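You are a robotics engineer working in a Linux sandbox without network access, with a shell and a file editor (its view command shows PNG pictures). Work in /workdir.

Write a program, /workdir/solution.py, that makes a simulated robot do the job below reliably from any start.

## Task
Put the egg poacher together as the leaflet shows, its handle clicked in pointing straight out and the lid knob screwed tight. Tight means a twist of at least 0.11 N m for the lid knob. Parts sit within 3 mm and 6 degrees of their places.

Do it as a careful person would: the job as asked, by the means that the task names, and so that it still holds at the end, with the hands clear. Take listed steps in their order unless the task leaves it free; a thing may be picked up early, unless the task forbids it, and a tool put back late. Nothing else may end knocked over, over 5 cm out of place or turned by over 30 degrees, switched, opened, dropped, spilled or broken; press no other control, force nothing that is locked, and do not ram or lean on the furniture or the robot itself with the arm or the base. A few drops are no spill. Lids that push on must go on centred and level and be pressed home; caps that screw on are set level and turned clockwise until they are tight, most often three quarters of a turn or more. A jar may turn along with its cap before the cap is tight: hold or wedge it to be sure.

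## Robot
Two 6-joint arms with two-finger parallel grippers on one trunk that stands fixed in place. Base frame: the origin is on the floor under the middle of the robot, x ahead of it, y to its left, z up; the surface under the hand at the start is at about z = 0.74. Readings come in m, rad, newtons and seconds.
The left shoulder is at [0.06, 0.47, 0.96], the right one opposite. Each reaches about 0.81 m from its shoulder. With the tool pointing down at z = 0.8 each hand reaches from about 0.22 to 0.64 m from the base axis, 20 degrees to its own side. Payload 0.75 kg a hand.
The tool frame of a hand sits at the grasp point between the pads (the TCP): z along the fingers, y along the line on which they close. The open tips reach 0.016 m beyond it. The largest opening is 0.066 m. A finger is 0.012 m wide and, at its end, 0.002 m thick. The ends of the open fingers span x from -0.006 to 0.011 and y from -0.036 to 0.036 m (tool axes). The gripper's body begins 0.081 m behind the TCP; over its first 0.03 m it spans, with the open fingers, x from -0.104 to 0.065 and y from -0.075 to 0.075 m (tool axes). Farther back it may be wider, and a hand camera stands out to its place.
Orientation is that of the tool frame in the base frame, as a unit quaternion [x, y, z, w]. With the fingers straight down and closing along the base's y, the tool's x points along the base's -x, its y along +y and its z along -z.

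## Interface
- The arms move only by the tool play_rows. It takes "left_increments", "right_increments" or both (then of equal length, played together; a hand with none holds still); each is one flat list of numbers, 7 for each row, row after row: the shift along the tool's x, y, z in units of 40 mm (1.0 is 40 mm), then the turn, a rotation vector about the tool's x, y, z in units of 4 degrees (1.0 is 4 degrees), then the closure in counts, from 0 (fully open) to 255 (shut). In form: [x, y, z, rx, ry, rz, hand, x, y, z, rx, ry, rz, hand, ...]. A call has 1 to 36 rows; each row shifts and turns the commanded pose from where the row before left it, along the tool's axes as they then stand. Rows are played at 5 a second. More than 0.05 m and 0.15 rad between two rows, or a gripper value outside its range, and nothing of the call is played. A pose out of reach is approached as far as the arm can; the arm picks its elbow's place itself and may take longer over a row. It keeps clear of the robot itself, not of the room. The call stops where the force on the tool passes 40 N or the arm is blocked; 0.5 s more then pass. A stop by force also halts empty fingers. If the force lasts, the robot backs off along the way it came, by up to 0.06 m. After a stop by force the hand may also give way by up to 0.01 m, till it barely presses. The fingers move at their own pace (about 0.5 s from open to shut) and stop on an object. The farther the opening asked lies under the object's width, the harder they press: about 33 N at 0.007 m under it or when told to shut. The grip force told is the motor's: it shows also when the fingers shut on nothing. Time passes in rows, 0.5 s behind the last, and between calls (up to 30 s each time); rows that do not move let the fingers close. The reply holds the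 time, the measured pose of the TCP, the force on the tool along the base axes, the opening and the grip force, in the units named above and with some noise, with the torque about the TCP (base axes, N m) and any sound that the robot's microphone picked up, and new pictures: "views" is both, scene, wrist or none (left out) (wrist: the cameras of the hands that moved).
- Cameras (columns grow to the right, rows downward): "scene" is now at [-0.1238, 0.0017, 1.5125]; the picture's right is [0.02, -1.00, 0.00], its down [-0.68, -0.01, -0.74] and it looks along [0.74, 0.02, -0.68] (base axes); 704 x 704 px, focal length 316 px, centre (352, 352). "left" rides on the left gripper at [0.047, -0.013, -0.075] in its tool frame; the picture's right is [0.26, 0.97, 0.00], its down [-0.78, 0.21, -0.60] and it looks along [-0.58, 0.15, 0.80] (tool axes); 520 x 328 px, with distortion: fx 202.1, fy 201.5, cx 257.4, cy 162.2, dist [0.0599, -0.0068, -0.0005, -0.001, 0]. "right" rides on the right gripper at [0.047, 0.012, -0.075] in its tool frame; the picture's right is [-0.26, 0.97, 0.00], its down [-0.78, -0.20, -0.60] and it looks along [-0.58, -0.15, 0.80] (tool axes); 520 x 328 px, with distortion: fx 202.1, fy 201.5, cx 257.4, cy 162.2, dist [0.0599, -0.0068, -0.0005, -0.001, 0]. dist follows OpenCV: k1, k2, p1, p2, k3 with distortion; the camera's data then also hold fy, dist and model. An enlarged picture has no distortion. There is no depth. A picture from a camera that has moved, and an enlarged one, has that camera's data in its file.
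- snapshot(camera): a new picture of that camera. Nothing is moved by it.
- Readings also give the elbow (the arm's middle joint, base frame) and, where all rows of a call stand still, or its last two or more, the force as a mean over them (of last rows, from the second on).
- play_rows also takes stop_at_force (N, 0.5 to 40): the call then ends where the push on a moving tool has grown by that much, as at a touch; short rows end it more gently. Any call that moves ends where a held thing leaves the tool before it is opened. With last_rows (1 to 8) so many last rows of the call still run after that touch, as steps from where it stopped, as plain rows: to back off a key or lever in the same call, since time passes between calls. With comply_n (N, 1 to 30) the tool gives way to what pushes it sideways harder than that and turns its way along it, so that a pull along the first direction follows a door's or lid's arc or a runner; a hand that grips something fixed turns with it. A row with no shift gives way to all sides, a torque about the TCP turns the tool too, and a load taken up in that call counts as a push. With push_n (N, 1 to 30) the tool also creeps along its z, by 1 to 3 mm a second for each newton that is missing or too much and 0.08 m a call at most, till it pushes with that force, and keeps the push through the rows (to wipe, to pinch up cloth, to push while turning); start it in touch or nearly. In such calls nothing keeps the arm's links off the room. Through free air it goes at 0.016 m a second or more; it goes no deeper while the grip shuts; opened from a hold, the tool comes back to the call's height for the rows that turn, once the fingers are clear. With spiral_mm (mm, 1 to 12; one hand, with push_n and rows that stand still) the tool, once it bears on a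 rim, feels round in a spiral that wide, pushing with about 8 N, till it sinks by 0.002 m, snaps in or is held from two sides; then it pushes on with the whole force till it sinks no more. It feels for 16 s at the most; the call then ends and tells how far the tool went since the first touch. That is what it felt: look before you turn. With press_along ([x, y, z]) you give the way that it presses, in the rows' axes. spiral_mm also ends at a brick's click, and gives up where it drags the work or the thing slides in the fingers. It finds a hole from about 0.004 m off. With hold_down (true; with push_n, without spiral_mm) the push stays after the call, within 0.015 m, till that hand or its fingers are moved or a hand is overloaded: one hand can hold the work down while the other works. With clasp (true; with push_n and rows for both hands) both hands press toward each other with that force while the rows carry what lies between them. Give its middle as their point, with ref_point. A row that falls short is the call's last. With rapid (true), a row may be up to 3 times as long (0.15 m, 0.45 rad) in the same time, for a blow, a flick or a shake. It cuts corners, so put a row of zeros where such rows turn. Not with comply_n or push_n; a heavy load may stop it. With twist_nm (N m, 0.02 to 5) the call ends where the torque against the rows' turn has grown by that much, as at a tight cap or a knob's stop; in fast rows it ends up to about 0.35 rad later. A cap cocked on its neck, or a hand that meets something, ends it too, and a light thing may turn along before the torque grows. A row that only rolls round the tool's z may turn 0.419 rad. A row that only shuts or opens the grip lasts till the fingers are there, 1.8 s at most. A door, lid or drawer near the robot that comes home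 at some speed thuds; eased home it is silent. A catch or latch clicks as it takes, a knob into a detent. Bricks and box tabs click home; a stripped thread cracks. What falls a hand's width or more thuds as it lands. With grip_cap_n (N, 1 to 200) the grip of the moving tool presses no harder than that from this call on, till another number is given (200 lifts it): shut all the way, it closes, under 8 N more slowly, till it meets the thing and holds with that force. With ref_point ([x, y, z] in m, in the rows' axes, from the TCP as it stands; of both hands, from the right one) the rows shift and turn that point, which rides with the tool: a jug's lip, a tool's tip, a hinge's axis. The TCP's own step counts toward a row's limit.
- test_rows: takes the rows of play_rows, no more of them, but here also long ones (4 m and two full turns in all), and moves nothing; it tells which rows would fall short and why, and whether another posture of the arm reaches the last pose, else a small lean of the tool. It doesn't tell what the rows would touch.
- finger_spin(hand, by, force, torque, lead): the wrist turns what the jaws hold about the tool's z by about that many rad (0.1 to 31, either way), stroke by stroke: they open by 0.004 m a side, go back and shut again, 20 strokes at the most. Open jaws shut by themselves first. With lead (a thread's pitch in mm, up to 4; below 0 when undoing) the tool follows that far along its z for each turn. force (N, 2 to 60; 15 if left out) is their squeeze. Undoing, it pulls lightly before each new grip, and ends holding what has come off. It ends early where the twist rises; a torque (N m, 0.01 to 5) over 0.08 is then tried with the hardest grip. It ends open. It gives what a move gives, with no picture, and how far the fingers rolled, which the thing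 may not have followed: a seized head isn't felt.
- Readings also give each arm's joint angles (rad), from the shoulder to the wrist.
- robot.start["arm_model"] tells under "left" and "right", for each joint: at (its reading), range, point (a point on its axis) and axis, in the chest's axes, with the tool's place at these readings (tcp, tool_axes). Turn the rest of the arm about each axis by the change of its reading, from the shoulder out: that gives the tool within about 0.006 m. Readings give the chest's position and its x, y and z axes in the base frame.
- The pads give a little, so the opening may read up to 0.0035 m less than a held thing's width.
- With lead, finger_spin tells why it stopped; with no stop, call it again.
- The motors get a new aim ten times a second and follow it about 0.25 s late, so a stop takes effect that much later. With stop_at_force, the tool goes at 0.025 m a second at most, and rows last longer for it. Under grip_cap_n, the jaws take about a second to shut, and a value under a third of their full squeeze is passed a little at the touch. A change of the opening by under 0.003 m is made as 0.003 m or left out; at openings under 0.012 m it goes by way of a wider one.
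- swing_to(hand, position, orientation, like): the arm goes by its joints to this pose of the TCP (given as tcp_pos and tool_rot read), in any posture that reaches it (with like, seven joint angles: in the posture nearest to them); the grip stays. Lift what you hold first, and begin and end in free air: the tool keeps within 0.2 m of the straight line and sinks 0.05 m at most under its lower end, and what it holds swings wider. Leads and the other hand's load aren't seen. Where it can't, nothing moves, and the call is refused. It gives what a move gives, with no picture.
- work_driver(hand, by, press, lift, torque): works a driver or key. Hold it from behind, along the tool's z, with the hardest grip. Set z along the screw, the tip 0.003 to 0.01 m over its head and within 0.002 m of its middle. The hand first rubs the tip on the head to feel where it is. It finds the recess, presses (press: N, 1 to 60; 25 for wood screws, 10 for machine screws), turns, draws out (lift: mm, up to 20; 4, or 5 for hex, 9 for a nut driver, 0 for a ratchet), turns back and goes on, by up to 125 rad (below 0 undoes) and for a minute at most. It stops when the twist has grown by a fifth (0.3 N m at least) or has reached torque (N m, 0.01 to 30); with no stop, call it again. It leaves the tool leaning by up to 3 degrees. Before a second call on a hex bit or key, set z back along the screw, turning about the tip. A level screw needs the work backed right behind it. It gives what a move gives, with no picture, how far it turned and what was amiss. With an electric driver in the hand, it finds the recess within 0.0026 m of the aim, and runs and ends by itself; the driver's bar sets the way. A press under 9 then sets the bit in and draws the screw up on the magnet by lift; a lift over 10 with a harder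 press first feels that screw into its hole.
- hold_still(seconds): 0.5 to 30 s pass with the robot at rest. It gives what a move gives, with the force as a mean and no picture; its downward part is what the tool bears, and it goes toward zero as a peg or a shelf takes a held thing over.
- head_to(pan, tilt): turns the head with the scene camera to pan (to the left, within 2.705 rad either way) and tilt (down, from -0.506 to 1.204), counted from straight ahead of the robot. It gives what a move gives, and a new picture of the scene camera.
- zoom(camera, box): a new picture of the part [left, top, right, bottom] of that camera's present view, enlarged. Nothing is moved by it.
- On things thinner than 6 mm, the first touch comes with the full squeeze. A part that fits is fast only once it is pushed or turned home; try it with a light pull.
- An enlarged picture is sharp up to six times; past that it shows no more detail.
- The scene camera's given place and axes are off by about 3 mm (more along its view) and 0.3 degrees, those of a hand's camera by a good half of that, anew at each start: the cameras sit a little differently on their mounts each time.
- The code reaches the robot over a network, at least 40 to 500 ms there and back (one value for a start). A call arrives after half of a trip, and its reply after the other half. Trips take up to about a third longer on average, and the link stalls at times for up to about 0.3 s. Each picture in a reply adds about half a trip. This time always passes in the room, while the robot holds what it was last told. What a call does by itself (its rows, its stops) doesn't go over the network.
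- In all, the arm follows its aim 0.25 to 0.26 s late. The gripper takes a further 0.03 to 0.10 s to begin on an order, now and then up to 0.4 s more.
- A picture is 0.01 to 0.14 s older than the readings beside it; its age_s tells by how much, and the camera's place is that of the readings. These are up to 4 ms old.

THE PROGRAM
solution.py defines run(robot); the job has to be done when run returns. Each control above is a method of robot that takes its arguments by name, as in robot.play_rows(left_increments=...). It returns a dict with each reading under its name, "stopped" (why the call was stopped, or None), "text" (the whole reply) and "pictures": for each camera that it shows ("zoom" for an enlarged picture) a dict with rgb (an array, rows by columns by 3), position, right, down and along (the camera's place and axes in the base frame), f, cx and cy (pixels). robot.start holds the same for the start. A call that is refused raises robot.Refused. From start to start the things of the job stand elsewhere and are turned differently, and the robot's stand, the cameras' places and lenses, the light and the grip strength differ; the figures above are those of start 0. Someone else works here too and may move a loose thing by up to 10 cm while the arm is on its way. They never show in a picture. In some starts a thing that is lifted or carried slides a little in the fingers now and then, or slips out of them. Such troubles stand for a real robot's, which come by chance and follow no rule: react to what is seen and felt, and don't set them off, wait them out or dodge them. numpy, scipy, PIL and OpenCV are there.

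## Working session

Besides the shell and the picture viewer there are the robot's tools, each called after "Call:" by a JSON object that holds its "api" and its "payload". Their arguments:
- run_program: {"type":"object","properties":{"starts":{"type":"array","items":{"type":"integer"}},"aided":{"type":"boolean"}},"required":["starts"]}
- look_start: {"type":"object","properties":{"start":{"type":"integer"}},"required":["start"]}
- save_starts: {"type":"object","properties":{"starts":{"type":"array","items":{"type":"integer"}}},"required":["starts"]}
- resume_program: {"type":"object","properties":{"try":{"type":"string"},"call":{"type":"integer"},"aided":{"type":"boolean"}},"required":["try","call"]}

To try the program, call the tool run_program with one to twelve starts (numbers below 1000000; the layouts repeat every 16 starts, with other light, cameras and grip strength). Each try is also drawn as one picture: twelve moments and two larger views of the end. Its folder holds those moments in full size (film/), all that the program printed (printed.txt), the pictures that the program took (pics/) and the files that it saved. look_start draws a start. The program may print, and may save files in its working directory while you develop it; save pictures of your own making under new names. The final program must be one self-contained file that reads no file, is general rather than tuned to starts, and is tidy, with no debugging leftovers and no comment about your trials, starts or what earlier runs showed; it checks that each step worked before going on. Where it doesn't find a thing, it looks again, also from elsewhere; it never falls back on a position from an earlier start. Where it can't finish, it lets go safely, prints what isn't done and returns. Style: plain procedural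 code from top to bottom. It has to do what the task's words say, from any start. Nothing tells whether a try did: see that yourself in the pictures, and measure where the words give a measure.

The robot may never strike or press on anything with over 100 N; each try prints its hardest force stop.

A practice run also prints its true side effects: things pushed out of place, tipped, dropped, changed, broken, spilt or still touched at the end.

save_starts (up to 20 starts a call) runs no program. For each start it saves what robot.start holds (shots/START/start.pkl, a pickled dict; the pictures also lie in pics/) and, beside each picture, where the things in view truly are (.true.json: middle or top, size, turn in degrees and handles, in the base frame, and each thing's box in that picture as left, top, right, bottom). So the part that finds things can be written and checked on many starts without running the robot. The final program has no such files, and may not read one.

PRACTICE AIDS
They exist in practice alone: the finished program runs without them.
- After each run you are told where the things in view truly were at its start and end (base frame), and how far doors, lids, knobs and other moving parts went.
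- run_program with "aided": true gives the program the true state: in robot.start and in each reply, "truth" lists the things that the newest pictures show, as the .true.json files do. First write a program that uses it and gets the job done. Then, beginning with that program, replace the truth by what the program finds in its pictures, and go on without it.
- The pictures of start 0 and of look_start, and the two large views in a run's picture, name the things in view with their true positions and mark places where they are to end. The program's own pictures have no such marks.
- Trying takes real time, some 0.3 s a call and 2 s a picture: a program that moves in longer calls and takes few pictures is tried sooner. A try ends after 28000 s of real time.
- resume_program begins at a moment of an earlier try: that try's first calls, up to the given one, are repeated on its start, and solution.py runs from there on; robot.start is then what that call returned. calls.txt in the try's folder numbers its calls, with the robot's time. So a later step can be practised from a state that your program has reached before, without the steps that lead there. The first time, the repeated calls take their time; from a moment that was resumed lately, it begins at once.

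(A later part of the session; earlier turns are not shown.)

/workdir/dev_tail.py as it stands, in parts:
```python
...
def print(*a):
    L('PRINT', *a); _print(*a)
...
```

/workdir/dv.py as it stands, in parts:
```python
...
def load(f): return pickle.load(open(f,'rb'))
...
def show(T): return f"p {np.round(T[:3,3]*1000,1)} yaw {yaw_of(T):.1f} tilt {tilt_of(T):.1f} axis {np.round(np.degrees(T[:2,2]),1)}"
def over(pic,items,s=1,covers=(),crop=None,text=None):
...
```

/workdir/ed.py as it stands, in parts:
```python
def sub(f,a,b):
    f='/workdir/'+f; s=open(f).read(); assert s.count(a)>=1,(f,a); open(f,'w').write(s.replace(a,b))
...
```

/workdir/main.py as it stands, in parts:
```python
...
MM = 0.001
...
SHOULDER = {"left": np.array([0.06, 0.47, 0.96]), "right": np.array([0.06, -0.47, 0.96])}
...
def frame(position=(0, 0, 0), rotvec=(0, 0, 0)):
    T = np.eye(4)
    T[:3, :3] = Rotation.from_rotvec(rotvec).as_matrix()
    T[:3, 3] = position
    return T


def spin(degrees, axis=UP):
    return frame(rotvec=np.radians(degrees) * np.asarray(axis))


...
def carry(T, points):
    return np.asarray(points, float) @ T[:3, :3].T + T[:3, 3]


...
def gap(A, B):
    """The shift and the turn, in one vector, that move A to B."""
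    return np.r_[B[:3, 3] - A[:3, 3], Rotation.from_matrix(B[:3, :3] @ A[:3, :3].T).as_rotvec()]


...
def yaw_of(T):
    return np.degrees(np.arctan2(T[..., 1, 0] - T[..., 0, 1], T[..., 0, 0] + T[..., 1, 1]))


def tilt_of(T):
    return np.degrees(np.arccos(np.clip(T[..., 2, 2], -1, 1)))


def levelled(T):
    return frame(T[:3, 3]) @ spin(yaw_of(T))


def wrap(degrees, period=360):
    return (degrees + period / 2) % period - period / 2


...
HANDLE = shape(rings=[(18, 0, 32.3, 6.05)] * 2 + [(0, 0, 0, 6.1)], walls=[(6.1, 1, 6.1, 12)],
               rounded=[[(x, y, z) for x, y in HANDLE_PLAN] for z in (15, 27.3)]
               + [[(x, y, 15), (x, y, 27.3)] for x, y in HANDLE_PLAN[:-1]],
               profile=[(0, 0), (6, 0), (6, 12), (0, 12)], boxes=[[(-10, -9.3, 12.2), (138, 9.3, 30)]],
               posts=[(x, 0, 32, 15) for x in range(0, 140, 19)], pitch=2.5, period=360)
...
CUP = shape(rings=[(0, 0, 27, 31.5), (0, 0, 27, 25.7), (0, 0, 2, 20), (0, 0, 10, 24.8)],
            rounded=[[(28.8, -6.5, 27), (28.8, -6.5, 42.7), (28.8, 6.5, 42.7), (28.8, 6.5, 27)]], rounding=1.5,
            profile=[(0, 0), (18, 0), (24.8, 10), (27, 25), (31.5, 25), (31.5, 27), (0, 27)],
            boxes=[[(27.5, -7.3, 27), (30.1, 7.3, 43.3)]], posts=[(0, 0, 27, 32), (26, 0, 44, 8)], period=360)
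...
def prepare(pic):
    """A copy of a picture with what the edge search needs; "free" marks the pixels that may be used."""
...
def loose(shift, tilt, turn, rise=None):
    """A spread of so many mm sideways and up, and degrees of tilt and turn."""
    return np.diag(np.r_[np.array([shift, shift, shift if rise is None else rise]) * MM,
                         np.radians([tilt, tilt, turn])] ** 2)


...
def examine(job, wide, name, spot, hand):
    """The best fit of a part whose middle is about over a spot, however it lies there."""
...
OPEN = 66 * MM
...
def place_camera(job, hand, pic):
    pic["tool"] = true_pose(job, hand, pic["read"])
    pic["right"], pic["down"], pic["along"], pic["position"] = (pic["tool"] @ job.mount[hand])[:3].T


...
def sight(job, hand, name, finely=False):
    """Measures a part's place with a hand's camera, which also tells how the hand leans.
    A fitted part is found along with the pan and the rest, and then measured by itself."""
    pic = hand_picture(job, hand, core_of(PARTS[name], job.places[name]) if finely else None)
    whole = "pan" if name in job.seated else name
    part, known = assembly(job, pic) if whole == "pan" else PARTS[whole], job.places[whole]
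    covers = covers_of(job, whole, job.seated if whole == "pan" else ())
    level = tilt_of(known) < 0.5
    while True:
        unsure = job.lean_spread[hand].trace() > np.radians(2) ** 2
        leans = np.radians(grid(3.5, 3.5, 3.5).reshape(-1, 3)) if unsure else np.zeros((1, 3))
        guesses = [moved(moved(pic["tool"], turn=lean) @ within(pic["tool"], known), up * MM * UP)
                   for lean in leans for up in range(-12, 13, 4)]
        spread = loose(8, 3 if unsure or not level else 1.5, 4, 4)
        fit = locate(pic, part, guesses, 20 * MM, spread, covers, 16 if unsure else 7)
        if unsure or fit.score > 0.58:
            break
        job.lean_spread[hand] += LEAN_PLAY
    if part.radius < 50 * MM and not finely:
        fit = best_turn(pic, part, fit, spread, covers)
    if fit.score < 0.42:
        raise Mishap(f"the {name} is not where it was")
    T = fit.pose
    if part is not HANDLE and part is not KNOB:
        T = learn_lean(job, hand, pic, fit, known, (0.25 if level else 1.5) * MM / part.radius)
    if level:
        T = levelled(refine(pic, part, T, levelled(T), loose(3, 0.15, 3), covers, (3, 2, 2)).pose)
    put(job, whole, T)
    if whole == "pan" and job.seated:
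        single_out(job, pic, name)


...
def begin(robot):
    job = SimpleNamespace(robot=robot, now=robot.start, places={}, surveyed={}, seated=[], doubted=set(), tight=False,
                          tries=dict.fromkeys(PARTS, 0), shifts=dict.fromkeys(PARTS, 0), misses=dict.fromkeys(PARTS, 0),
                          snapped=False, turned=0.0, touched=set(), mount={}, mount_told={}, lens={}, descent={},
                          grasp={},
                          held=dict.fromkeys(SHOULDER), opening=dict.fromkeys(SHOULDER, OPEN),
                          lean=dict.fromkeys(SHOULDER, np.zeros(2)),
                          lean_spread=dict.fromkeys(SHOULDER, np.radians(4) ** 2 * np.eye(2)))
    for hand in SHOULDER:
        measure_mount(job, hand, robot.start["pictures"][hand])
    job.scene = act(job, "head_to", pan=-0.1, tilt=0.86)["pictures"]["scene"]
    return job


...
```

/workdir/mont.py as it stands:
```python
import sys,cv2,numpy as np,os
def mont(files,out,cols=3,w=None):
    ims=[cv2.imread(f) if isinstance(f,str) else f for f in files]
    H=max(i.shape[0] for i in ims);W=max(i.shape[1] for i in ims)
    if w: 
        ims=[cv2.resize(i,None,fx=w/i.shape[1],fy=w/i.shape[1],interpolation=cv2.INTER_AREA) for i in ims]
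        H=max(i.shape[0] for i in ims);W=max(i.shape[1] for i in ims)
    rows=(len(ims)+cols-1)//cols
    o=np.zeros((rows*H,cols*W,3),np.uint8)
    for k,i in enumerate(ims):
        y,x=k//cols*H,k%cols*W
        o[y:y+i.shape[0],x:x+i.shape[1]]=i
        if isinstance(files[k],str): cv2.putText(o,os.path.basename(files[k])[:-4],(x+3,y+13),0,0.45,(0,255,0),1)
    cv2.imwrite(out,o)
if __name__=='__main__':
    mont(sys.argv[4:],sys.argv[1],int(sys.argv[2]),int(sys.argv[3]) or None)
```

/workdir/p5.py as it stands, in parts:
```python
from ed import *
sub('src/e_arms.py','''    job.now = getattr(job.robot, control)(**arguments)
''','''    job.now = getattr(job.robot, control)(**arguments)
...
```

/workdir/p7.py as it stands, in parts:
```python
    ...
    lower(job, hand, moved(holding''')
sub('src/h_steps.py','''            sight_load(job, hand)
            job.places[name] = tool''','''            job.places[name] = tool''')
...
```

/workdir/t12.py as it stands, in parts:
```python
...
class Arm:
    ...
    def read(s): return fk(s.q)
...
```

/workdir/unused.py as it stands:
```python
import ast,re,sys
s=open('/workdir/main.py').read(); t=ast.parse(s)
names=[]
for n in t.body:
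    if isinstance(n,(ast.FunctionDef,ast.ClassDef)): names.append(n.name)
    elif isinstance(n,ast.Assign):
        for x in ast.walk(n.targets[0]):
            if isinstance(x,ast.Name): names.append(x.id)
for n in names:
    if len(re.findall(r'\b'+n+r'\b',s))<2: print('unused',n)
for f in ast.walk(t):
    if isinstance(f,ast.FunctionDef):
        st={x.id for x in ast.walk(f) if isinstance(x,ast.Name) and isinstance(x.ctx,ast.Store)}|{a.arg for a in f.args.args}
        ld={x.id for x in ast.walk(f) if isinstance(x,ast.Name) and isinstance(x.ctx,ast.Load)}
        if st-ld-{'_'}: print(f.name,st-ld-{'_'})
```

```bash
cd /workdir; cat dv.py; cat t26.py; cat ed.py; cat build.py; nproc
```

```text
from scipy.spatial import cKDTree
from main import *
import pickle,time
from mont import mont
np.set_printoptions(precision=3,suppress=True,linewidth=200)
def load(f): return pickle.load(open(f,'rb'))
def getpic(f): return prepare(load(f)['pic'])
def show(T): return f"p {np.round(T[:3,3]*1000,1)} yaw {yaw_of(T):.1f} tilt {tilt_of(T):.1f} axis {np.round(np.degrees(T[:2,2]),1)}"
def over(pic,items,s=1,covers=(),crop=None,text=None):
    im=np.ascontiguousarray(pic['rgb'][:,:,::-1])
    im=cv2.resize(im,None,fx=s,fy=s,interpolation=cv2.INTER_CUBIC) if s!=1 else im.copy()
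    allp=[]
    for k,(part,T) in enumerate(items):
        P,u,n=outline(pic,part,T,covers)
        ok=usable(pic,u); allp.append(u)
        for v,o in zip(u,ok):
            if abs(v).max()<2000: cv2.circle(im,tuple(int(round(((x+.5)*s-.5)*16)) for x in v),12,[(0,255,0),(255,255,0),(255,0,255)][k%3] if o else (0,0,255),-1,cv2.LINE_AA,4)
    if crop and sum(map(len,allp)):
        u=np.vstack(allp)*s; lo=np.maximum(u.min(0)-crop,0).astype(int); hi=(u.max(0)+crop).astype(int)
        if lo[0]<im.shape[1]-5 and lo[1]<im.shape[0]-5 and hi.min()>5: im=im[lo[1]:hi[1],lo[0]:hi[0]].copy()
    if text: cv2.putText(im,text,(3,13),0,0.45,(0,0,0),3); cv2.putText(im,text,(3,13),0,0.45,(0,255,0),1)
    return im
def shapefit(make,x0,free,pics,poses,iters=(6,4,3,2,2,1.5,1.5),sps=None,covers=None,sig=3,groups=None):
    x=dict(x0); poses=list(poses); pri=list(poses); nf=len(free)
    for reach in iters:
        part=make(x); N=nf+6*len(pics); rows=[]
        alts=[make({**x,k:x[k]+1e-3}) for k in free]
        for al in alts: al.solid=al.solid*0; al.boxes=al.boxes[:0]
        for i,(pic,T) in enumerate(zip(pics,poses)):
            P,u,n=outline(pic,part,T,covers[i] if covers else ()); ok=usable(pic,u); P,u,n=P[ok],u[ok],n[ok]
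            off,cl=edge_offsets(pic,u,n,reach); J=np.zeros((len(P),N)); eye=carry(np.linalg.inv(T),pic['position'])
            for j,al in enumerate(alts):
                Q,_=edges_seen(al,eye); d,k=cKDTree(Q).query(P)
                J[:,j]=((project(pic,carry(T,Q[k]))-u)*n).sum(1)/1e-3*(d<2e-5)
            for j,d in enumerate(1e-5*np.eye(6)): J[:,nf+6*i+j]=((project(pic,carry(moved(T,d[:3],d[3:]),P))-u)*n).sum(1)/1e-5
            rows.append((J,off,cl))
        J,off,cl=(np.concatenate(v) for v in zip(*rows))
        H=np.diag(np.r_[np.ones(nf)/sig**2,np.tile(1/np.r_[[.01]*3,np.radians([3,3,10])]**2,len(pics))])
        for i,sp in enumerate(sps or []):
            if sp is not None: H[nf+6*i:nf+6*i+6,nf+6*i:nf+6*i+6]=np.linalg.inv(sp)
        if groups is not None:
            G=np.array(groups); H[nf:,nf:]=np.linalg.inv(np.kron(G[:,None]==G,loose(15,3,10))+np.kron(np.eye(len(G)),loose(.3,.15,.15)))
        g=np.r_[[x0[k]-x[k] for k in free],np.concatenate([gap(a,b) for a,b in zip(poses,pri)])]
        st=np.zeros(N)
        for _ in range(5):
            w=cl**2/(1+((off-J@st)/(.3*reach))**2)**2
            A=J.T@(J*w[:,None])+H; st=np.linalg.solve(A,J.T@(w*off)+H@g)
        for j,k in enumerate(free): x[k]+=st[j]
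        poses=[moved(T,st[nf+6*i:nf+6*i+3],st[nf+6*i+3:nf+6*i+6]) for i,T in enumerate(poses)]
    sd=np.sqrt(np.diag(np.linalg.inv(A)))
    print({k:f'{x[k]:.2f}±{sd[j]:.2f}' for j,k in enumerate(free)})
    return x,poses
def toolpose(r,h):
    return frame(r[h+'_tcp_pos'],Rotation.from_quat(r[h+'_tool_rot']).as_rotvec())
def mask_fingers(pic,tool,opening):
    for side in (1,-1):
        c=(np.array(FINGER_HULL)*MM+[0,opening/2,0])*[1,side,1]
        blot(pic,pic['free'],carry(tool,np.vstack([np.linspace(a,b,8) for a in c for b in c])))
from dv import *
import main, glob, pickle
d=pickle.load(open('runs/027_start42/d/066_see_cup2.pkl','rb')); job=SimpleNamespace(**d['job']); pic=prepare(d['pic']); pic['free']=d['pic']['free']
main.hand_picture=lambda *a: pic; y=yaw_of(job.places['cup 2']); place_camera(job,'right',pic)
sight(job,'right','cup 2'); print(y,yaw_of(job.places['cup 2']),yaw_of(d['T']))
cv2.imwrite('/tmp/m.png',np.hstack([cv2.resize(over(pic,[(CUP,X)]),(1040,656))[:450,300:900] for X in (d['T'],job.places['cup 2'])]))
def sub(f,a,b):
    f='/workdir/'+f; s=open(f).read(); assert s.count(a)>=1,(f,a); open(f,'w').write(s.replace(a,b))
def between(f,a,b,new):
    f='/workdir/'+f; s=open(f).read(); i=s.index(a); j=s.index(b,i+1) if b else len(s); open(f,'w').write(s[:i]+new+s[j:])
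import glob,sys
src=''.join(open(f).read() for f in sorted(glob.glob('/workdir/src/[a-y]_*.py')))
open('/workdir/main.py','w').write(src)
if len(sys.argv)>1:
    open('/workdir/solution.py','w').write(src+('' if sys.argv[1]=='final' else '\n\n'+open('/workdir/dev_tail.py').read()+(open(sys.argv[1]).read() if sys.argv[1]!='dev' else '')))
2
```

```bash
cd /workdir; cat > p8.py <<'EOF'
from ed import *
sub('src/e_arms.py','''    A fitted part is found along with the pan and the rest, and then measured by itself."""
''','''    A fitted part is found along with the pan and the rest, and then measured by itself.
    A standing cup keeps about the turn that the scene camera has shown, for its tab hardly shows from above."""
''')
sub('src/e_arms.py','''    level = tilt_of(known) < 0.5
    while True:''','''    level = tilt_of(known) < 0.5
    turn = 1 if level and part is CUP else 4
    while True:''')
sub('src/e_arms.py','''        spread = loose(8, 3 if unsure or not level else 1.5, 4, 4)
''','''        spread = loose(8, 3 if unsure or not level else 1.5, turn, 4)
''')
sub('src/e_arms.py','''    if part.radius < 50 * MM and not finely:
''','''    if part.radius < 50 * MM and turn > 1 and not finely:
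''')
sub('src/e_arms.py','''levelled(T), loose(3, 0.15, 3), covers''','''levelled(T), loose(3, 0.15, 0.75 * turn), covers''')
sub('src/h_steps.py','''                          snapped=False, turned=0.0, touched=set(), mount={}, mount_told={}, lens={}, descent={},
                          grasp={},
                          held=dict.fromkeys(SHOULDER), opening=dict.fromkeys(SHOULDER, OPEN),
''','''                          snapped=False, turned=0.0, touched=set(), mount={}, mount_told={}, lens={}, descent={},
                          grasp={}, held=dict.fromkeys(SHOULDER), opening=dict.fromkeys(SHOULDER, OPEN),
''')
EOF
python3 p8.py; python3 build.py
cat > t28.py <<'EOF'
from dv import *
import main, glob, pickle
from multiprocessing import Pool
def one(f):
    d=pickle.load(open(f,'rb')); job=SimpleNamespace(**d['job']); pic=prepare(d['pic']); pic['free']=d['pic']['free']
    hand=min(('left','right'),key=lambda h:np.linalg.norm(np.array(d['now'][h+'_tcp_pos'])-pic['read'][:3,3])); name='cup '+f[-5]
    main.hand_picture=lambda *a: pic; T0=job.places[name]
    if tilt_of(T0)>.5: return None
    ys=yaw_of(job.surveyed[name][0])
    T0=job.places[name]=frame(T0[:3,3])@spin(ys); place_camera(job,hand,pic)
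    try: sight(job,hand,name,'dist' not in pic)
    except Mishap: return f,'mishap'
    a,b=wrap(yaw_of(job.places[name])-ys),wrap(yaw_of(d['T'])-ys)
    return f,('dist' in pic,round(a,1),round(b,1),np.round(gap(d['T'],job.places[name])[:3]*1000,1))
if __name__=='__main__':
    with Pool(2) as p: R=[r for r in p.map(one,sorted(glob.glob('runs/027*/d/*see_cup*.pkl'))) if r]
    print(len(R))
    for k in (True,False):
        A=np.array([r[1:3] for f,r in R if r!='mishap' and r[0]==k]); print(k,len(A),A.mean(0),A.std(0),np.abs(A).max(0))
    for f,r in R:
        if r=='mishap' or abs(r[1])>4 or abs(r[3]).max()>3: print(f,r)
EOF
time python3 t28.py
```

```text
175
True 86 [ 0.017 -2.036] [0.366 4.677] [ 1.5 24.8]
False 86 [-0.037 -1.273] [0.442 3.719] [ 1.9 23.9]
runs/027_start38/d/066_see_cup2.pkl mishap
runs/027_start39/d/048_see_cup1.pkl mishap
runs/027_start43/d/010_see_cup4.pkl mishap
real	0m41.232s
user	1m15.733s
sys	0m3.636s
```

```bash
cd /workdir; grep -A2 "066_see_cup2" runs/027_start38/log.txt | cut -c1-160; grep -A2 "048_see_cup1" runs/027_start39/log.txt | cut -c1-160;  grep -A2 "010_see_cup4" runs/027_start43/log.txt | cut -c1-160
cat > t29.py <<'EOF'
from dv import *
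import main, pickle
d=pickle.load(open('runs/027_start40/d/034_exam_handle.pkl','rb')); job=SimpleNamespace(**d['job']); pic=prepare(d['pic']); pic['free']=d['pic']['free']
main.close_up=lambda *a: pic
spot=carry(d['T'],HANDLE.middle)
fit=examine(job,None,'handle',spot,None)
print(show(d['T']),show(fit.pose),fit.score)
cv2.imwrite('/tmp/m.png',np.hstack([over(pic,[(HANDLE,X)]) for X in (d['T'],fit.pose)]))
EOF
python3 t29.py
```

```text
        d/066_see_cup2 score 0.16 [298.7   2.9 740.2] yaw 77.9 ax [0. 0.] moved [0. 0. 0.] [0. 0. 0.] lean [ 2.1 -2. ]
PRINT Mishap: the cup 2 is not where it was
> clear_hands
        d/048_see_cup1 score 0.16 [351.4 158.5 741.4] yaw 84.1 ax [0. 0.] moved [0. 0. 0.] [0. 0. 0.] lean [-0.5 -1.4]
PRINT Mishap: the cup 1 is not where it was
> clear_hands
      d/010_see_cup4 score 0.18 [429.8 -91.8 750.1] yaw -150.9 ax [0. 0.] moved [0. 0. 0.] [0. 0. 0.] lean [0. 0.]
PRINT Mishap: the cup 4 is not where it was
> clear_handsTraceback (most recent call last):
  File "/workdir/t29.py", line 6, in <module>
    fit=examine(job,None,'handle',spot,None)
  File "/workdir/main.py", line 554, in examine
    rough = best_turn(wide, part, locate(wide, part, guesses, 25 * MM, spread), spread)
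                                  ~~~~~~^^^^^^^^^^^^^^^^^^^^^^^^^^^^^^^^^^^^^^
  File "/workdir/main.py", line 356, in locate
    starts = sorted(((score, T) for guess in guesses for score, T in sweep(pic, part, guess, radius, radius, covers)),
             ~~~~~~^^^^^^^^^^^^^^^^^^^^^^^^^^^^^^^^^^^^^^^^^^^^^^^^^^^^^^^^^^^^^^^^^^^^^^^^^^^^^^^^^^^^^^^^^^^^^^^^^^^
                    key=lambda start: -start[0])[:keep]
                    ^^^^^^^^^^^^^^^^^^^^^^^^^^^^
  File "/workdir/main.py", line 356, in <genexpr>
    starts = sorted(((score, T) for guess in guesses for score, T in sweep(pic, part, guess, radius, radius, covers)),
                                                                     ~~~~~^^^^^^^^^^^^^^^^^^^^^^^^^^^^^^^^^^^^^^^^^^
  File "/workdir/main.py", line 342, in sweep
    points, _, normals = outline(pic, part, T, covers)
                         ~~~~~~~^^^^^^^^^^^^^^^^^^^^^^
  File "/workdir/main.py", line 258, in outline
    points, tangents = edges_seen(part, carry(np.linalg.inv(T), pic["position"]))
                                                                ~~~^^^^^^^^^^^^
TypeError: 'NoneType' object is not subscriptable
```

View /tmp/m.png

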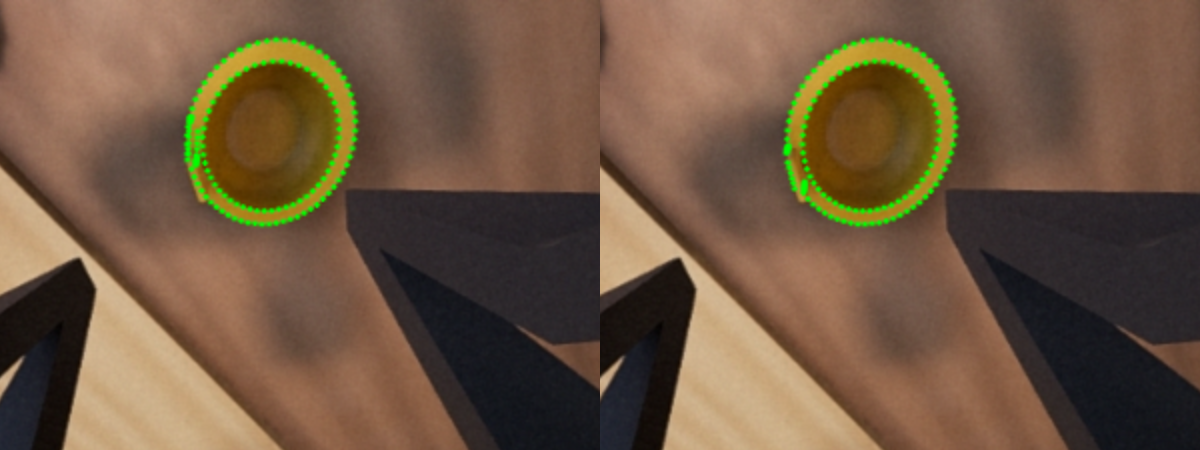

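```bash
cd /workdir; sed -i "s/examine(job,None,/examine(job,pic,/" t29.py; python3 t29.py
```

```text
p [ 579.  -231.4  790.9] yaw -66.3 tilt 172.1 axis [-4.9 -6.2] p [ 573.9 -236.3  744.7] yaw -10.9 tilt 8.9 axis [6.8 5.7] 0.7997817189372108
```

View /tmp/m.png

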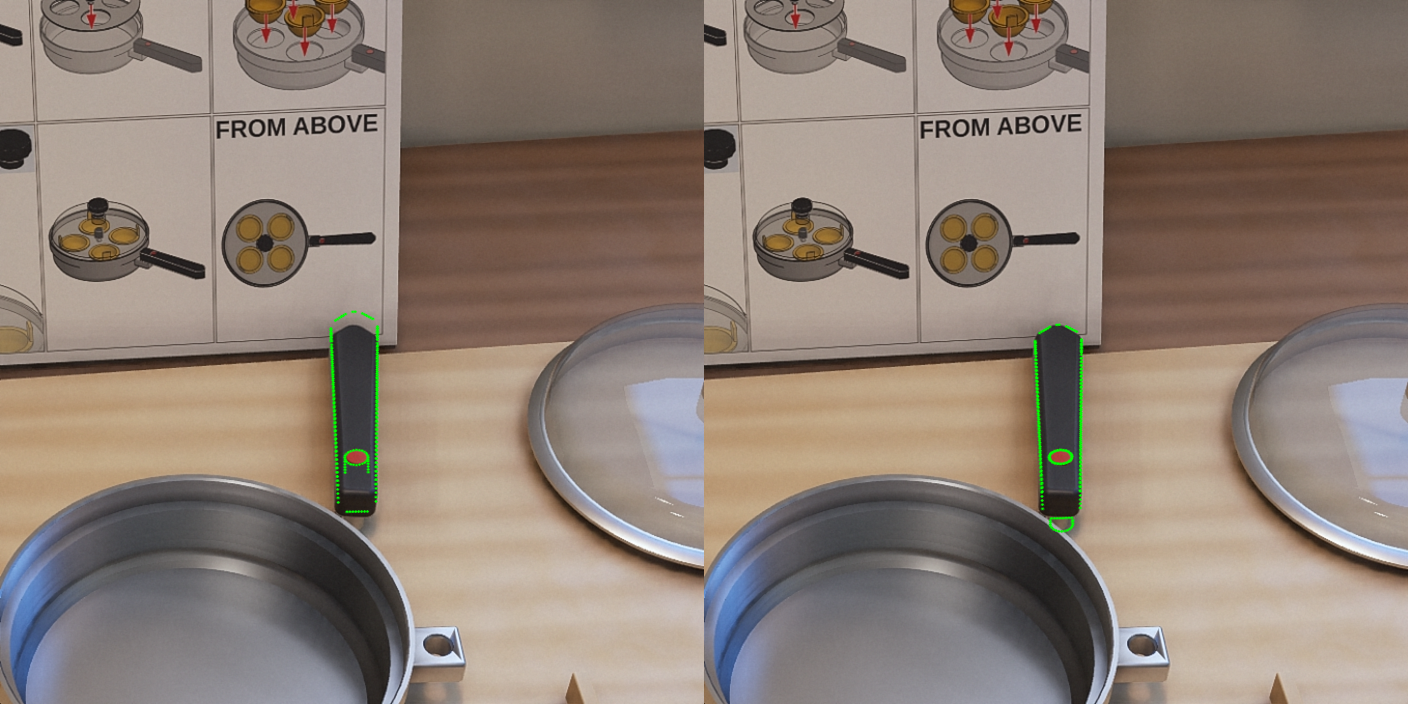

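```bash
cd /workdir; awk 'length>120' src/*.py; python3 unused.py; python3 build.py final; python3 -c "import ast;ast.parse(open('solution.py').read())"; python3 t6.py 2>&1 | tail -20; cp solution.py final_v1.py
```

```text
0 c4>r(0.34,-0.10)c0 kb>r(0.35,-0.26)c0 PAN(0.482,-0.187)r0.508c-4 he:0/t0 c1>l(0.30,0.08)c0 it>l(0.48,0.04)c1 it:4/t25 c4:0/t0 c1:1/t10 c3:3/t0 c2>l(0.30,0.00)c0 c2:4/t10T ld:1/t15 kb:0/t0 2s
1 c4>r(0.35,-0.24)c0 PAN(0.482,-0.137)r0.538c-1 he:0/t0 c3>l(0.30,0.00)c0 it>l(0.44,0.09)c2 it:5/t30 c4:0/t0 c3:1/t0 c2>l(0.30,0.00)c0 c2:1/t0 c1>l(0.30,0.00)c0 c1:4/t15T ld:0/t0 kb:0/t0 3s
2 c3>r(0.30,-0.18)c0 kb>r(0.54,-0.30)c0 PAN(0.462,-0.159)r0.508c-3 he:0/t0 c4>l(0.30,-0.00)c0 it>l(0.44,0.07)c1 it:3/t25 c3:0/t0 c4:1/t0 c1>l(0.30,0.00)c0 c1:1/t0 c2>l(0.30,0.00)c1 c2:5/t10T ld:0/t0 kb:0/t0 3s
3 PAN(0.482,-0.187)r0.508c-4 he:0/t0 it>l(0.45,0.04)c2 it:3/t20 c4:1/t0 c3>l(0.30,0.00)c0 c3:0/t0 c2>l(0.30,0.00)c0 c2:0/t0 c1>l(0.30,0.00)c0 c1:5/t10T ld:2/t20 kb:0/t0 4s
4 PAN(0.506,-0.249)r0.498c-4 he:1/t0 c2>r(0.30,-0.07)c0 c3>r(0.30,-0.32)c0 it>l(0.44,0.00)c1 it:1/t10 c3:0/t0 c2:0/t0 c4:1/t5 c1>l(0.30,0.00)c0 c1:1/t0 ld:1/t15 kb:0/t0 2s
5 c4>r(0.35,-0.26)c0 PAN(0.512,-0.255)r0.501c-3 he:1/t0 c3>l(0.30,0.00)c0 it>l(0.49,0.00)c4 it:2/t20 c3:0/t0 c1:0/t0 c4:1/t0 c2>l(0.30,0.00)c0 c2:2/t5 ld:2/t20 kb:0/t0 2s
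6 c3>r(0.33,-0.19)c0 PAN(0.490,-0.141)r0.541c-1 he:0/t0 c2>l(0.30,0.02)c0 it>l(0.44,0.08)c1 it:5/t30 c3:0/t0 c2:1/t0 c4:1/t5 c1>l(0.30,0.00)c1 c1:6/t15T ld:0/t5 kb:0/t0 2s
7 c4>l(0.30,-0.00)c0 kb>r(0.32,-0.17)c0 PAN(0.462,-0.108)r0.541c-1 he:0/t0 c2>l(0.30,-0.09)c1 c3>l(0.30,0.08)c0 it>l(0.45,0.12)c0 it:8/t40 c2:0/t0 c4:1/t0 c3:5/t20T c1>l(0.30,0.00)c0 c1:1/t0 ld:0/t0 kb:0/t0 2s
8 c4>r(0.34,-0.05)c0 PAN(0.482,-0.137)r0.538c-1 he:0/t0 c1>l(0.30,0.02)c0 c3>r(0.31,-0.14)c2 it>l(0.44,0.09)c1 it:5/t30 c3:0/t0 c4:0/t0 c1:2/t0 c2>l(0.30,0.00)c0 c2:6/t15T ld:0/t0 kb:0/t0 2s
9 c4>r(0.30,-0.12)c0 PAN(0.462,-0.137)r0.522c-4 he:0/t0 c1>l(0.30,0.11)c0 it>l(0.48,0.09)c1 it:8/t40 c3:0/t0 c4:1/t0 c1:10/t30T c2>l(0.30,0.00)c0 c2:1/t0 ld:0/t0 kb:0/t0 2s
10 kb>r(0.35,-0.14)c0 PAN(0.506,-0.199)r0.522c-4 he:0/t0 c2>l(0.30,-0.04)c1 c4>r(0.33,-0.22)c0 it>l(0.45,0.02)c1 it:1/t15 c4:0/t0 c2:0/t0 c3>l(0.30,0.00)c0 c3:1/t0 c1>l(0.30,0.00)c0 c1:4/t10T ld:2/t20 kb:0/t0 3s
11 c3>r(0.30,-0.01)c0 PAN(0.490,-0.141)r0.541c-1 he:0/t0 c1>l(0.30,0.14)c1 it>l(0.45,0.08)c1 it:5/t30 c3:0/t0 c4:1/t0 c1:5/t25 c2>l(0.30,0.00)c1 c2:6/t15T ld:0/t5 kb:0/t0 2s
12 kb>r(0.33,-0.16)c0 PAN(0.482,-0.187)r0.508c-4 he:0/t0 c1>l(0.30,0.00)c0 c4>l(0.30,0.10)c0 it>l(0.46,0.04)c1 it:3/t25 c1:0/t0 c3:0/t0 c4:6/t25T c2>l(0.30,0.00)c0 c2:1/t0 ld:1/t15 kb:1/t0 2s
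13 kb>r(0.32,-0.08)c0 PAN(0.462,-0.159)r0.508c-3 he:0/t0 c2>l(0.30,0.09)c0 it>l(0.47,0.07)c0 it:5/t30 c3:0/t0 c4:0/t0 c2:1/t10 c1>l(0.30,0.00)c0 c1:4/t10T ld:0/t0 kb:1/t0 2s
14 c4>r(0.35,-0.31)c0 PAN(0.494,-0.228)r0.497c-4 he:0/t0 it>l(0.47,0.00)c1 it:1/t15 c4:0/t0 c3:1/t10 c2:3/t25 c1>l(0.30,0.00)c0 c1:1/t0 ld:0/t5 kb:0/t0 2s
15 c3>r(0.30,-0.13)c0 PAN(0.462,-0.159)r0.508c-3 he:0/t0 c2>l(0.30,-0.03)c0 it>l(0.48,0.07)c2 it:6/t30 c3:0/t0 c2:1/t0 c4:9/t30T c1>l(0.30,-0.03)c0 c1:5/t10T ld:0/t0 kb:3/t0 2s
```

Call:
{"api": "run_program", "payload": {"starts": [44,45,46,47,48,49,50,51,52,53,54,55]}}

```text
start 44: the program ran to its end; ended at 1146 s after 765 calls; force stops 0; side effects: none; picture: runs/031_start44/film.png
truly, at the start (base frame, m): poacher insert middle [0.636, 0.251, 0.766], turned 127.0 degrees; poaching cup middle [0.346, 0.03, 0.762], turned -173.0 degrees; poaching cup middle [0.328, 0.199, 0.762], turned -153.0 degrees; poaching cup middle [0.332, -0.077, 0.762], turned 16.0 degrees; poaching cup middle [0.436, 0.152, 0.774], turned 23.0 degrees; glass poacher lid middle [0.679, -0.492, 0.782], turned 41.0 degrees; lid knob middle [0.452, -0.183, 0.766], turned -90.0 degrees; pan handle middle [0.425, -0.388, 0.775], turned -90.0 degrees; beech pastry board middle [0.55, -0.12, 0.756], turned -90.0 degrees; poacher pan middle [0.59, -0.088, 0.781], turned -90.0 degrees
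truly, at the end (base frame, m): poacher insert middle [0.462, -0.163, 0.808], turned 92.0 degrees; poaching cup middle [0.424, -0.127, 0.795], turned 139.0 degrees; poaching cup middle [0.426, -0.201, 0.795], turned -133.0 degrees; poaching cup middle [0.5, -0.198, 0.795], turned -40.0 degrees; poaching cup middle [0.497, -0.124, 0.795], turned 52.0 degrees; glass poacher lid middle [0.463, -0.162, 0.836], turned 74.0 degrees; lid knob middle [0.463, -0.162, 0.872], turned -102.0 degrees; pan handle middle [0.467, -0.347, 0.791], turned -89.0 degrees; pepper pot middle [0.305, -0.805, 0.773], turned -90.0 degrees; salt pot middle [0.305, -0.885, 0.773], turned -90.0 degrees
Mishap: the cup 3 is not where it was
The egg poacher is put together.

start 45: the program ran to its end; ended at 1126 s after 678 calls; force stops 0; side effects: none; picture: runs/031_start45/film.png
truly, at the start (base frame, m): poacher insert middle [0.583, 0.272, 0.766], turned 1.0 degrees; poaching cup middle [0.401, 0.29, 0.774], turned 92.0 degrees; poaching cup middle [0.462, 0.084, 0.774], turned -164.0 degrees; poaching cup middle [0.329, 0.0, 0.762], turned 105.0 degrees; poaching cup middle [0.345, -0.314, 0.762], turned -92.0 degrees; glass poacher lid middle [0.605, -0.464, 0.785], turned 101.0 degrees; lid knob middle [0.405, -0.057, 0.766], turned 178.0 degrees; pan handle middle [0.425, -0.388, 0.775], turned -90.0 degrees; beech pastry board middle [0.55, -0.12, 0.756], turned -90.0 degrees; poacher pan middle [0.59, -0.088, 0.781], turned -90.0 degrees
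truly, at the end (base frame, m): poacher insert middle [0.451, -0.149, 0.808], turned 2.0 degrees; poaching cup middle [0.486, -0.111, 0.795], turned 47.0 degrees; poaching cup middle [0.414, -0.187, 0.795], turned -133.0 degrees; poaching cup middle [0.413, -0.113, 0.795], turned 134.0 degrees; poaching cup middle [0.488, -0.185, 0.795], turned -44.0 degrees; glass poacher lid middle [0.45, -0.149, 0.836], turned 74.0 degrees; lid knob middle [0.45, -0.149, 0.872], turned 142.0 degrees; pan handle middle [0.455, -0.333, 0.791], turned -89.0 degrees; pepper pot middle [0.305, -0.805, 0.773], turned -90.0 degrees; salt pot middle [0.305, -0.885, 0.773], turned -90.0 degrees
Mishap: the knob is not where it was
The egg poacher is put together.

start 46: the program ran to its end; ended at 941 s after 668 calls; force stops 0; side effects: none; picture: runs/031_start46/film.png
truly, at the start (base frame, m): poacher insert middle [0.597, 0.249, 0.766], turned 7.0 degrees; poaching cup middle [0.416, 0.246, 0.774], turned -57.0 degrees; poaching cup middle [0.356, 0.122, 0.762], turned -54.0 degrees; poaching cup middle [0.346, -0.141, 0.762], turned 91.0 degrees; poaching cup middle [0.428, -0.312, 0.774], turned 92.0 degrees; glass poacher lid middle [0.62, -0.571, 0.785], turned 69.0 degrees; lid knob middle [0.343, -0.213, 0.754], turned 162.0 degrees; pan handle middle [0.425, -0.438, 0.775], turned -90.0 degrees; beech pastry board middle [0.55, -0.17, 0.756], turned -90.0 degrees; poacher pan middle [0.59, -0.138, 0.781], turned -90.0 degrees
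truly, at the end (base frame, m): poacher insert middle [0.488, -0.24, 0.808], turned 0.0 degrees; poaching cup middle [0.45, -0.276, 0.795], turned -136.0 degrees; poaching cup middle [0.524, -0.276, 0.795], turned -43.0 degrees; poaching cup middle [0.525, -0.203, 0.795], turned 45.0 degrees; poaching cup middle [0.452, -0.203, 0.795], turned 135.0 degrees; glass poacher lid middle [0.489, -0.24, 0.836], turned 86.0 degrees; lid knob middle [0.489, -0.24, 0.872], turned 179.0 degrees; pan handle middle [0.492, -0.424, 0.791], turned -88.0 degrees; pepper pot middle [0.305, -0.855, 0.773], turned -90.0 degrees
The egg poacher is put together.

start 47: the program ran to its end; ended at 1076 s after 658 calls; force stops 0; side effects: none; picture: runs/031_start47/film.png
truly, at the start (base frame, m): poacher insert middle [0.663, 0.245, 0.766], turned -68.0 degrees; poaching cup middle [0.362, 0.3, 0.762], turned 163.0 degrees; poaching cup middle [0.464, 0.119, 0.774], turned -110.0 degrees; poaching cup middle [0.351, -0.13, 0.762], turned -173.0 degrees; poaching cup middle [0.335, 0.152, 0.762], turned -148.0 degrees; glass poacher lid middle [0.607, -0.394, 0.785], turned 0.0 degrees; lid knob middle [0.328, 0.05, 0.754], turned -84.0 degrees; pan handle middle [0.425, -0.388, 0.775], turned -90.0 degrees; beech pastry board middle [0.55, -0.12, 0.756], turned -90.0 degrees; poacher pan middle [0.59, -0.088, 0.781], turned -90.0 degrees
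truly, at the end (base frame, m): poacher insert middle [0.466, -0.167, 0.808], turned -91.0 degrees; poaching cup middle [0.503, -0.131, 0.795], turned 43.0 degrees; poaching cup middle [0.429, -0.203, 0.795], turned -135.0 degrees; poaching cup middle [0.429, -0.13, 0.795], turned 134.0 degrees; poaching cup middle [0.502, -0.204, 0.795], turned -47.0 degrees; glass poacher lid middle [0.467, -0.166, 0.836], turned 9.0 degrees; lid knob middle [0.467, -0.166, 0.872], turned -119.0 degrees; pan handle middle [0.466, -0.351, 0.791], turned -91.0 degrees; pepper pot middle [0.305, -0.805, 0.773], turned -90.0 degrees; salt pot middle [0.305, -0.885, 0.773], turned -90.0 degrees
The egg poacher is put together.

start 48: the program ran to its end; ended at 1563 s after 830 calls; force stops 0; side effects: none; picture: runs/031_start48/film.png
truly, at the start (base frame, m): poacher insert middle [0.562, 0.318, 0.766], turned -122.0 degrees; poaching cup middle [0.426, 0.056, 0.774], turned 170.0 degrees; poaching cup middle [0.325, 0.166, 0.762], turned 41.0 degrees; poaching cup middle [0.33, -0.002, 0.762], turned 60.0 degrees; poaching cup middle [0.403, -0.134, 0.774], turned -114.0 degrees; glass poacher lid middle [0.683, -0.492, 0.782], turned -144.0 degrees; lid knob middle [0.373, -0.246, 0.757], turned -115.0 degrees; pan handle middle [0.425, -0.388, 0.775], turned -90.0 degrees; poacher pan middle [0.59, -0.088, 0.781], turned -90.0 degrees; beech pastry board middle [0.55, -0.12, 0.756], turned -90.0 degrees
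truly, at the end (base frame, m): poacher insert middle [0.501, -0.212, 0.808], turned -174.0 degrees; poaching cup middle [0.461, -0.179, 0.795], turned 141.0 degrees; poaching cup middle [0.534, -0.172, 0.795], turned 52.0 degrees; poaching cup middle [0.468, -0.252, 0.795], turned -129.0 degrees; poaching cup middle [0.541, -0.244, 0.795], turned -38.0 degrees; glass poacher lid middle [0.502, -0.212, 0.836], turned -126.0 degrees; lid knob middle [0.502, -0.212, 0.872], turned 168.0 degrees; pan handle middle [0.52, -0.395, 0.791], turned -84.0 degrees; pepper pot middle [0.305, -0.805, 0.773], turned -90.0 degrees; salt pot middle [0.305, -0.885, 0.773], turned -90.0 degrees
The egg poacher is put together.

start 49: the program ran to its end; ended at 1264 s after 827 calls; force stops 0; side effects: none; picture: runs/031_start49/film.png
truly, at the start (base frame, m): poacher insert middle [0.677, 0.305, 0.766], turned -167.0 degrees; poaching cup middle [0.354, 0.308, 0.762], turned -5.0 degrees; poaching cup middle [0.33, 0.213, 0.762], turned 139.0 degrees; poaching cup middle [0.34, 0.013, 0.762], turned 58.0 degrees; poaching cup middle [0.413, -0.203, 0.774], turned -12.0 degrees; glass poacher lid middle [0.602, -0.476, 0.785], turned 57.0 degrees; lid knob middle [0.335, -0.083, 0.754], turned -163.0 degrees; pan handle middle [0.425, -0.338, 0.775], turned -90.0 degrees; beech pastry board middle [0.55, -0.07, 0.756], turned -90.0 degrees; poacher pan middle [0.59, -0.038, 0.781], turned -90.0 degrees
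truly, at the end (base frame, m): poacher insert middle [0.481, -0.139, 0.808], turned -178.0 degrees; poaching cup middle [0.516, -0.101, 0.795], turned 48.0 degrees; poaching cup middle [0.445, -0.177, 0.795], turned -133.0 degrees; poaching cup middle [0.443, -0.104, 0.795], turned 138.0 degrees; poaching cup middle [0.519, -0.174, 0.795], turned -43.0 degrees; glass poacher lid middle [0.48, -0.139, 0.836], turned 52.0 degrees; lid knob middle [0.48, -0.139, 0.872], turned 140.0 degrees; pan handle middle [0.491, -0.323, 0.791], turned -87.0 degrees; pepper pot middle [0.305, -0.755, 0.773], turned -90.0 degrees; salt pot middle [0.305, -0.835, 0.773], turned -90.0 degrees
Mishap: the right hand was stopped: stopped in row 5 (right hand): the held thing left the tool; the commanded pose is now the measured one
Mishap: the handle does not click in
The egg poacher is put together.

start 50: the program ran to its end; ended at 1271 s after 796 calls; force stops 0; side effects: none; picture: runs/031_start50/film.png
truly, at the start (base frame, m): poacher insert middle [0.655, 0.273, 0.766], turned -10.0 degrees; poaching cup middle [0.339, 0.29, 0.762], turned 103.0 degrees; poaching cup middle [0.458, 0.333, 0.766], turned -52.0 degrees; poaching cup middle [0.328, -0.163, 0.762], turned 82.0 degrees; poaching cup middle [0.353, 0.033, 0.762], turned -143.0 degrees; glass poacher lid middle [0.6, -0.44, 0.785], turned -90.0 degrees; lid knob middle [0.505, -0.247, 0.766], turned 117.0 degrees; pan handle middle [0.425, -0.388, 0.775], turned -90.0 degrees; beech pastry board middle [0.55, -0.12, 0.756], turned -90.0 degrees; poacher pan middle [0.59, -0.088, 0.781], turned -90.0 degrees
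truly, at the end (base frame, m): poacher insert middle [0.454, -0.147, 0.808], turned 0.0 degrees; poaching cup middle [0.491, -0.184, 0.795], turned -44.0 degrees; poaching cup middle [0.491, -0.11, 0.795], turned 46.0 degrees; poaching cup middle [0.417, -0.11, 0.795], turned 136.0 degrees; poaching cup middle [0.418, -0.184, 0.795], turned -135.0 degrees; glass poacher lid middle [0.455, -0.148, 0.836], turned -80.0 degrees; lid knob middle [0.455, -0.148, 0.872], turned 129.0 degrees; pan handle middle [0.456, -0.332, 0.791], turned -90.0 degrees; pepper pot middle [0.305, -0.805, 0.773], turned -90.0 degrees; salt pot middle [0.305, -0.885, 0.773], turned -90.0 degrees
The egg poacher is put together.

start 51: the program ran to its end; ended at 1024 s after 651 calls; force stops 0; side effects: none; picture: runs/031_start51/film.png
truly, at the start (base frame, m): poacher insert middle [0.656, 0.236, 0.766], turned 177.0 degrees; poaching cup middle [0.478, 0.309, 0.774], turned -173.0 degrees; poaching cup middle [0.449, 0.209, 0.774], turned -21.0 degrees; poaching cup middle [0.327, 0.18, 0.762], turned 150.0 degrees; poaching cup middle [0.341, -0.3, 0.762], turned -136.0 degrees; glass poacher lid middle [0.687, -0.49, 0.782], turned -62.0 degrees; lid knob middle [0.352, -0.067, 0.754], turned -166.0 degrees; pan handle middle [0.425, -0.388, 0.775], turned -90.0 degrees; beech pastry board middle [0.55, -0.12, 0.756], turned -90.0 degrees; poacher pan middle [0.59, -0.088, 0.781], turned -90.0 degrees
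truly, at the end (base frame, m): poacher insert middle [0.453, -0.173, 0.808], turned -178.0 degrees; poaching cup middle [0.488, -0.134, 0.795], turned 47.0 degrees; poaching cup middle [0.491, -0.208, 0.795], turned -43.0 degrees; poaching cup middle [0.414, -0.137, 0.795], turned 138.0 degrees; poaching cup middle [0.417, -0.21, 0.795], turned -133.0 degrees; glass poacher lid middle [0.454, -0.174, 0.836], turned -48.0 degrees; lid knob middle [0.454, -0.174, 0.872], turned 140.0 degrees; pan handle middle [0.461, -0.359, 0.791], turned -87.0 degrees; pepper pot middle [0.305, -0.805, 0.773], turned -90.0 degrees; salt pot middle [0.305, -0.885, 0.773], turned -90.0 degrees
Mishap: the cup 2 is not where it was
The egg poacher is put together.

start 52: the program ran to its end; ended at 1039 s after 690 calls; force stops 0; side effects: none; picture: runs/031_start52/film.png
truly, at the start (base frame, m): poacher insert middle [0.574, 0.191, 0.766], turned 68.0 degrees; poaching cup middle [0.372, 0.206, 0.767], turned 167.0 degrees; poaching cup middle [0.344, 0.004, 0.762], turned -96.0 degrees; poaching cup middle [0.432, -0.078, 0.774], turned 87.0 degrees; poaching cup middle [0.328, -0.223, 0.762], turned 96.0 degrees; glass poacher lid middle [0.667, -0.557, 0.782], turned 85.0 degrees; lid knob middle [0.337, -0.392, 0.754], turned -31.0 degrees; pan handle middle [0.425, -0.438, 0.775], turned -90.0 degrees; beech pastry board middle [0.55, -0.17, 0.756], turned -90.0 degrees; poacher pan middle [0.59, -0.138, 0.781], turned -90.0 degrees
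truly, at the end (base frame, m): poacher insert middle [0.499, -0.261, 0.808], turned 96.0 degrees; poaching cup middle [0.466, -0.301, 0.795], turned -128.0 degrees; poaching cup middle [0.539, -0.293, 0.795], turned -39.0 degrees; poaching cup middle [0.458, -0.228, 0.795], turned 139.0 degrees; poaching cup middle [0.531, -0.22, 0.795], turned 51.0 degrees; glass poacher lid middle [0.5, -0.261, 0.836], turned 105.0 degrees; lid knob middle [0.5, -0.261, 0.872], turned -116.0 degrees; pan handle middle [0.521, -0.444, 0.791], turned -84.0 degrees; pepper pot middle [0.305, -0.855, 0.773], turned -90.0 degrees
The egg poacher is put together.

start 53: the program ran to its end; ended at 1066 s after 686 calls; force stops 1, the hardest at 40 N; side effects: none; picture: runs/031_start53/film.png
truly, at the start (base frame, m): poacher insert middle [0.639, 0.143, 0.766], turned 92.0 degrees; poaching cup middle [0.383, -0.138, 0.762], turned -28.0 degrees; poaching cup middle [0.388, 0.191, 0.762], turned -85.0 degrees; poaching cup middle [0.411, 0.034, 0.762], turned 149.0 degrees; poaching cup middle [0.411, -0.26, 0.762], turned -6.0 degrees; glass poacher lid middle [0.687, -0.604, 0.784], turned 112.0 degrees; lid knob middle [0.419, -0.418, 0.754], turned -102.0 degrees; pan handle middle [0.475, -0.488, 0.775], turned -90.0 degrees; beech pastry board middle [0.6, -0.22, 0.756], turned -90.0 degrees; poacher pan middle [0.64, -0.188, 0.781], turned -90.0 degrees
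truly, at the end (base frame, m): poacher insert middle [0.51, -0.27, 0.808], turned 91.0 degrees; poaching cup middle [0.547, -0.306, 0.795], turned -45.0 degrees; poaching cup middle [0.546, -0.232, 0.795], turned 46.0 degrees; poaching cup middle [0.472, -0.233, 0.795], turned 136.0 degrees; poaching cup middle [0.473, -0.307, 0.795], turned -133.0 degrees; glass poacher lid middle [0.508, -0.271, 0.836], turned 127.0 degrees; lid knob middle [0.508, -0.271, 0.872], turned -91.0 degrees; pan handle middle [0.511, -0.455, 0.791], turned -90.0 degrees; pepper pot middle [0.355, -0.905, 0.773], turned -90.0 degrees
Mishap: the right hand was stopped: stopped in row 4 (right hand): the force on the tool passed its limit at 40 N (the readings are from after the stop); the commanded pose is now the measured one
The egg poacher is put together.

start 54: the program ran to its end; ended at 1213 s after 805 calls; force stops 0; side effects: none; picture: runs/031_start54/film.png
truly, at the start (base frame, m): poacher insert middle [0.648, 0.272, 0.766], turned 81.0 degrees; poaching cup middle [0.454, 0.36, 0.774], turned -48.0 degrees; poaching cup middle [0.37, 0.204, 0.767], turned 99.0 degrees; poaching cup middle [0.431, -0.176, 0.774], turned -36.0 degrees; poaching cup middle [0.354, -0.058, 0.762], turned -60.0 degrees; glass poacher lid middle [0.644, -0.475, 0.783], turned -117.0 degrees; lid knob middle [0.364, -0.27, 0.754], turned -167.0 degrees; pan handle middle [0.425, -0.338, 0.775], turned -90.0 degrees; beech pastry board middle [0.55, -0.07, 0.756], turned -90.0 degrees; poacher pan middle [0.59, -0.038, 0.781], turned -90.0 degrees
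truly, at the end (base frame, m): poacher insert middle [0.487, -0.153, 0.808], turned 89.0 degrees; poaching cup middle [0.524, -0.117, 0.795], turned 45.0 degrees; poaching cup middle [0.451, -0.116, 0.795], turned 134.0 degrees; poaching cup middle [0.524, -0.19, 0.795], turned -46.0 degrees; poaching cup middle [0.449, -0.189, 0.795], turned -136.0 degrees; glass poacher lid middle [0.486, -0.152, 0.836], turned -104.0 degrees; lid knob middle [0.486, -0.152, 0.872], turned 140.0 degrees; pan handle middle [0.484, -0.336, 0.791], turned -91.0 degrees; pepper pot middle [0.305, -0.755, 0.773], turned -90.0 degrees; salt pot middle [0.305, -0.835, 0.773], turned -90.0 degrees
Mishap: the left hand has missed the cup 2
The egg poacher is put together.

start 55: the program ran to its end; ended at 1129 s after 763 calls; force stops 0; side effects: none; picture: runs/031_start55/film.png
truly, at the start (base frame, m): poacher insert middle [0.586, 0.298, 0.766], turned 97.0 degrees; poaching cup middle [0.396, 0.339, 0.774], turned -175.0 degrees; poaching cup middle [0.432, 0.217, 0.774], turned -180.0 degrees; poaching cup middle [0.343, 0.161, 0.762], turned 88.0 degrees; poaching cup middle [0.418, -0.003, 0.774], turned 94.0 degrees; glass poacher lid middle [0.591, -0.427, 0.785], turned -107.0 degrees; lid knob middle [0.362, -0.153, 0.754], turned 22.0 degrees; pan handle middle [0.425, -0.338, 0.775], turned -90.0 degrees; beech pastry board middle [0.55, -0.07, 0.756], turned -90.0 degrees; poacher pan middle [0.59, -0.038, 0.781], turned -90.0 degrees
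truly, at the end (base frame, m): poacher insert middle [0.454, -0.111, 0.808], turned 93.0 degrees; poaching cup middle [0.49, -0.072, 0.795], turned 48.0 degrees; poaching cup middle [0.416, -0.076, 0.795], turned 138.0 degrees; poaching cup middle [0.493, -0.146, 0.795], turned -42.0 degrees; poaching cup middle [0.42, -0.149, 0.795], turned -133.0 degrees; glass poacher lid middle [0.455, -0.111, 0.836], turned -90.0 degrees; lid knob middle [0.455, -0.111, 0.872], turned 40.0 degrees; pan handle middle [0.464, -0.294, 0.791], turned -87.0 degrees; pepper pot middle [0.305, -0.755, 0.773], turned -90.0 degrees; salt pot middle [0.305, -0.835, 0.773], turned -90.0 degrees
Mishap: the right hand was stopped: stopped in row 5 (right hand): the held thing left the tool; the commanded pose is now the measured one
The egg poacher is put together.
```

```bash
cd /workdir; cmp solution.py final_v1.py && echo same; ls runs/031_start44; head -c 1500 runs/031_start44/printed.txt; echo; tail -5 runs/031_start44/calls.txt | cut -c1-300; ls runs/031_start44/pics | tail -4; ls runs/031_start44/film
```

```text
same
calls.txt
film
film.png
pics
printed.txt
solution.py
Mishap: the cup 3 is not where it was
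The egg poacher is put together.

761 1137.8 s play_rows
762 1140.2 s play_rows
763 1144.8 s play_rows
764 1145.0 s zoom
765 1145.6 s zoom
821_zoom.json
821_zoom.png
822_zoom.json
822_zoom.png
00_0s.png
01_37s.png
02_75s.png
03_139s.png
04_198s.png
05_277s.png
06_385s.png
07_528s.png
08_691s.png
09_860s.png
10_1013s.png
11_1146s.png
```

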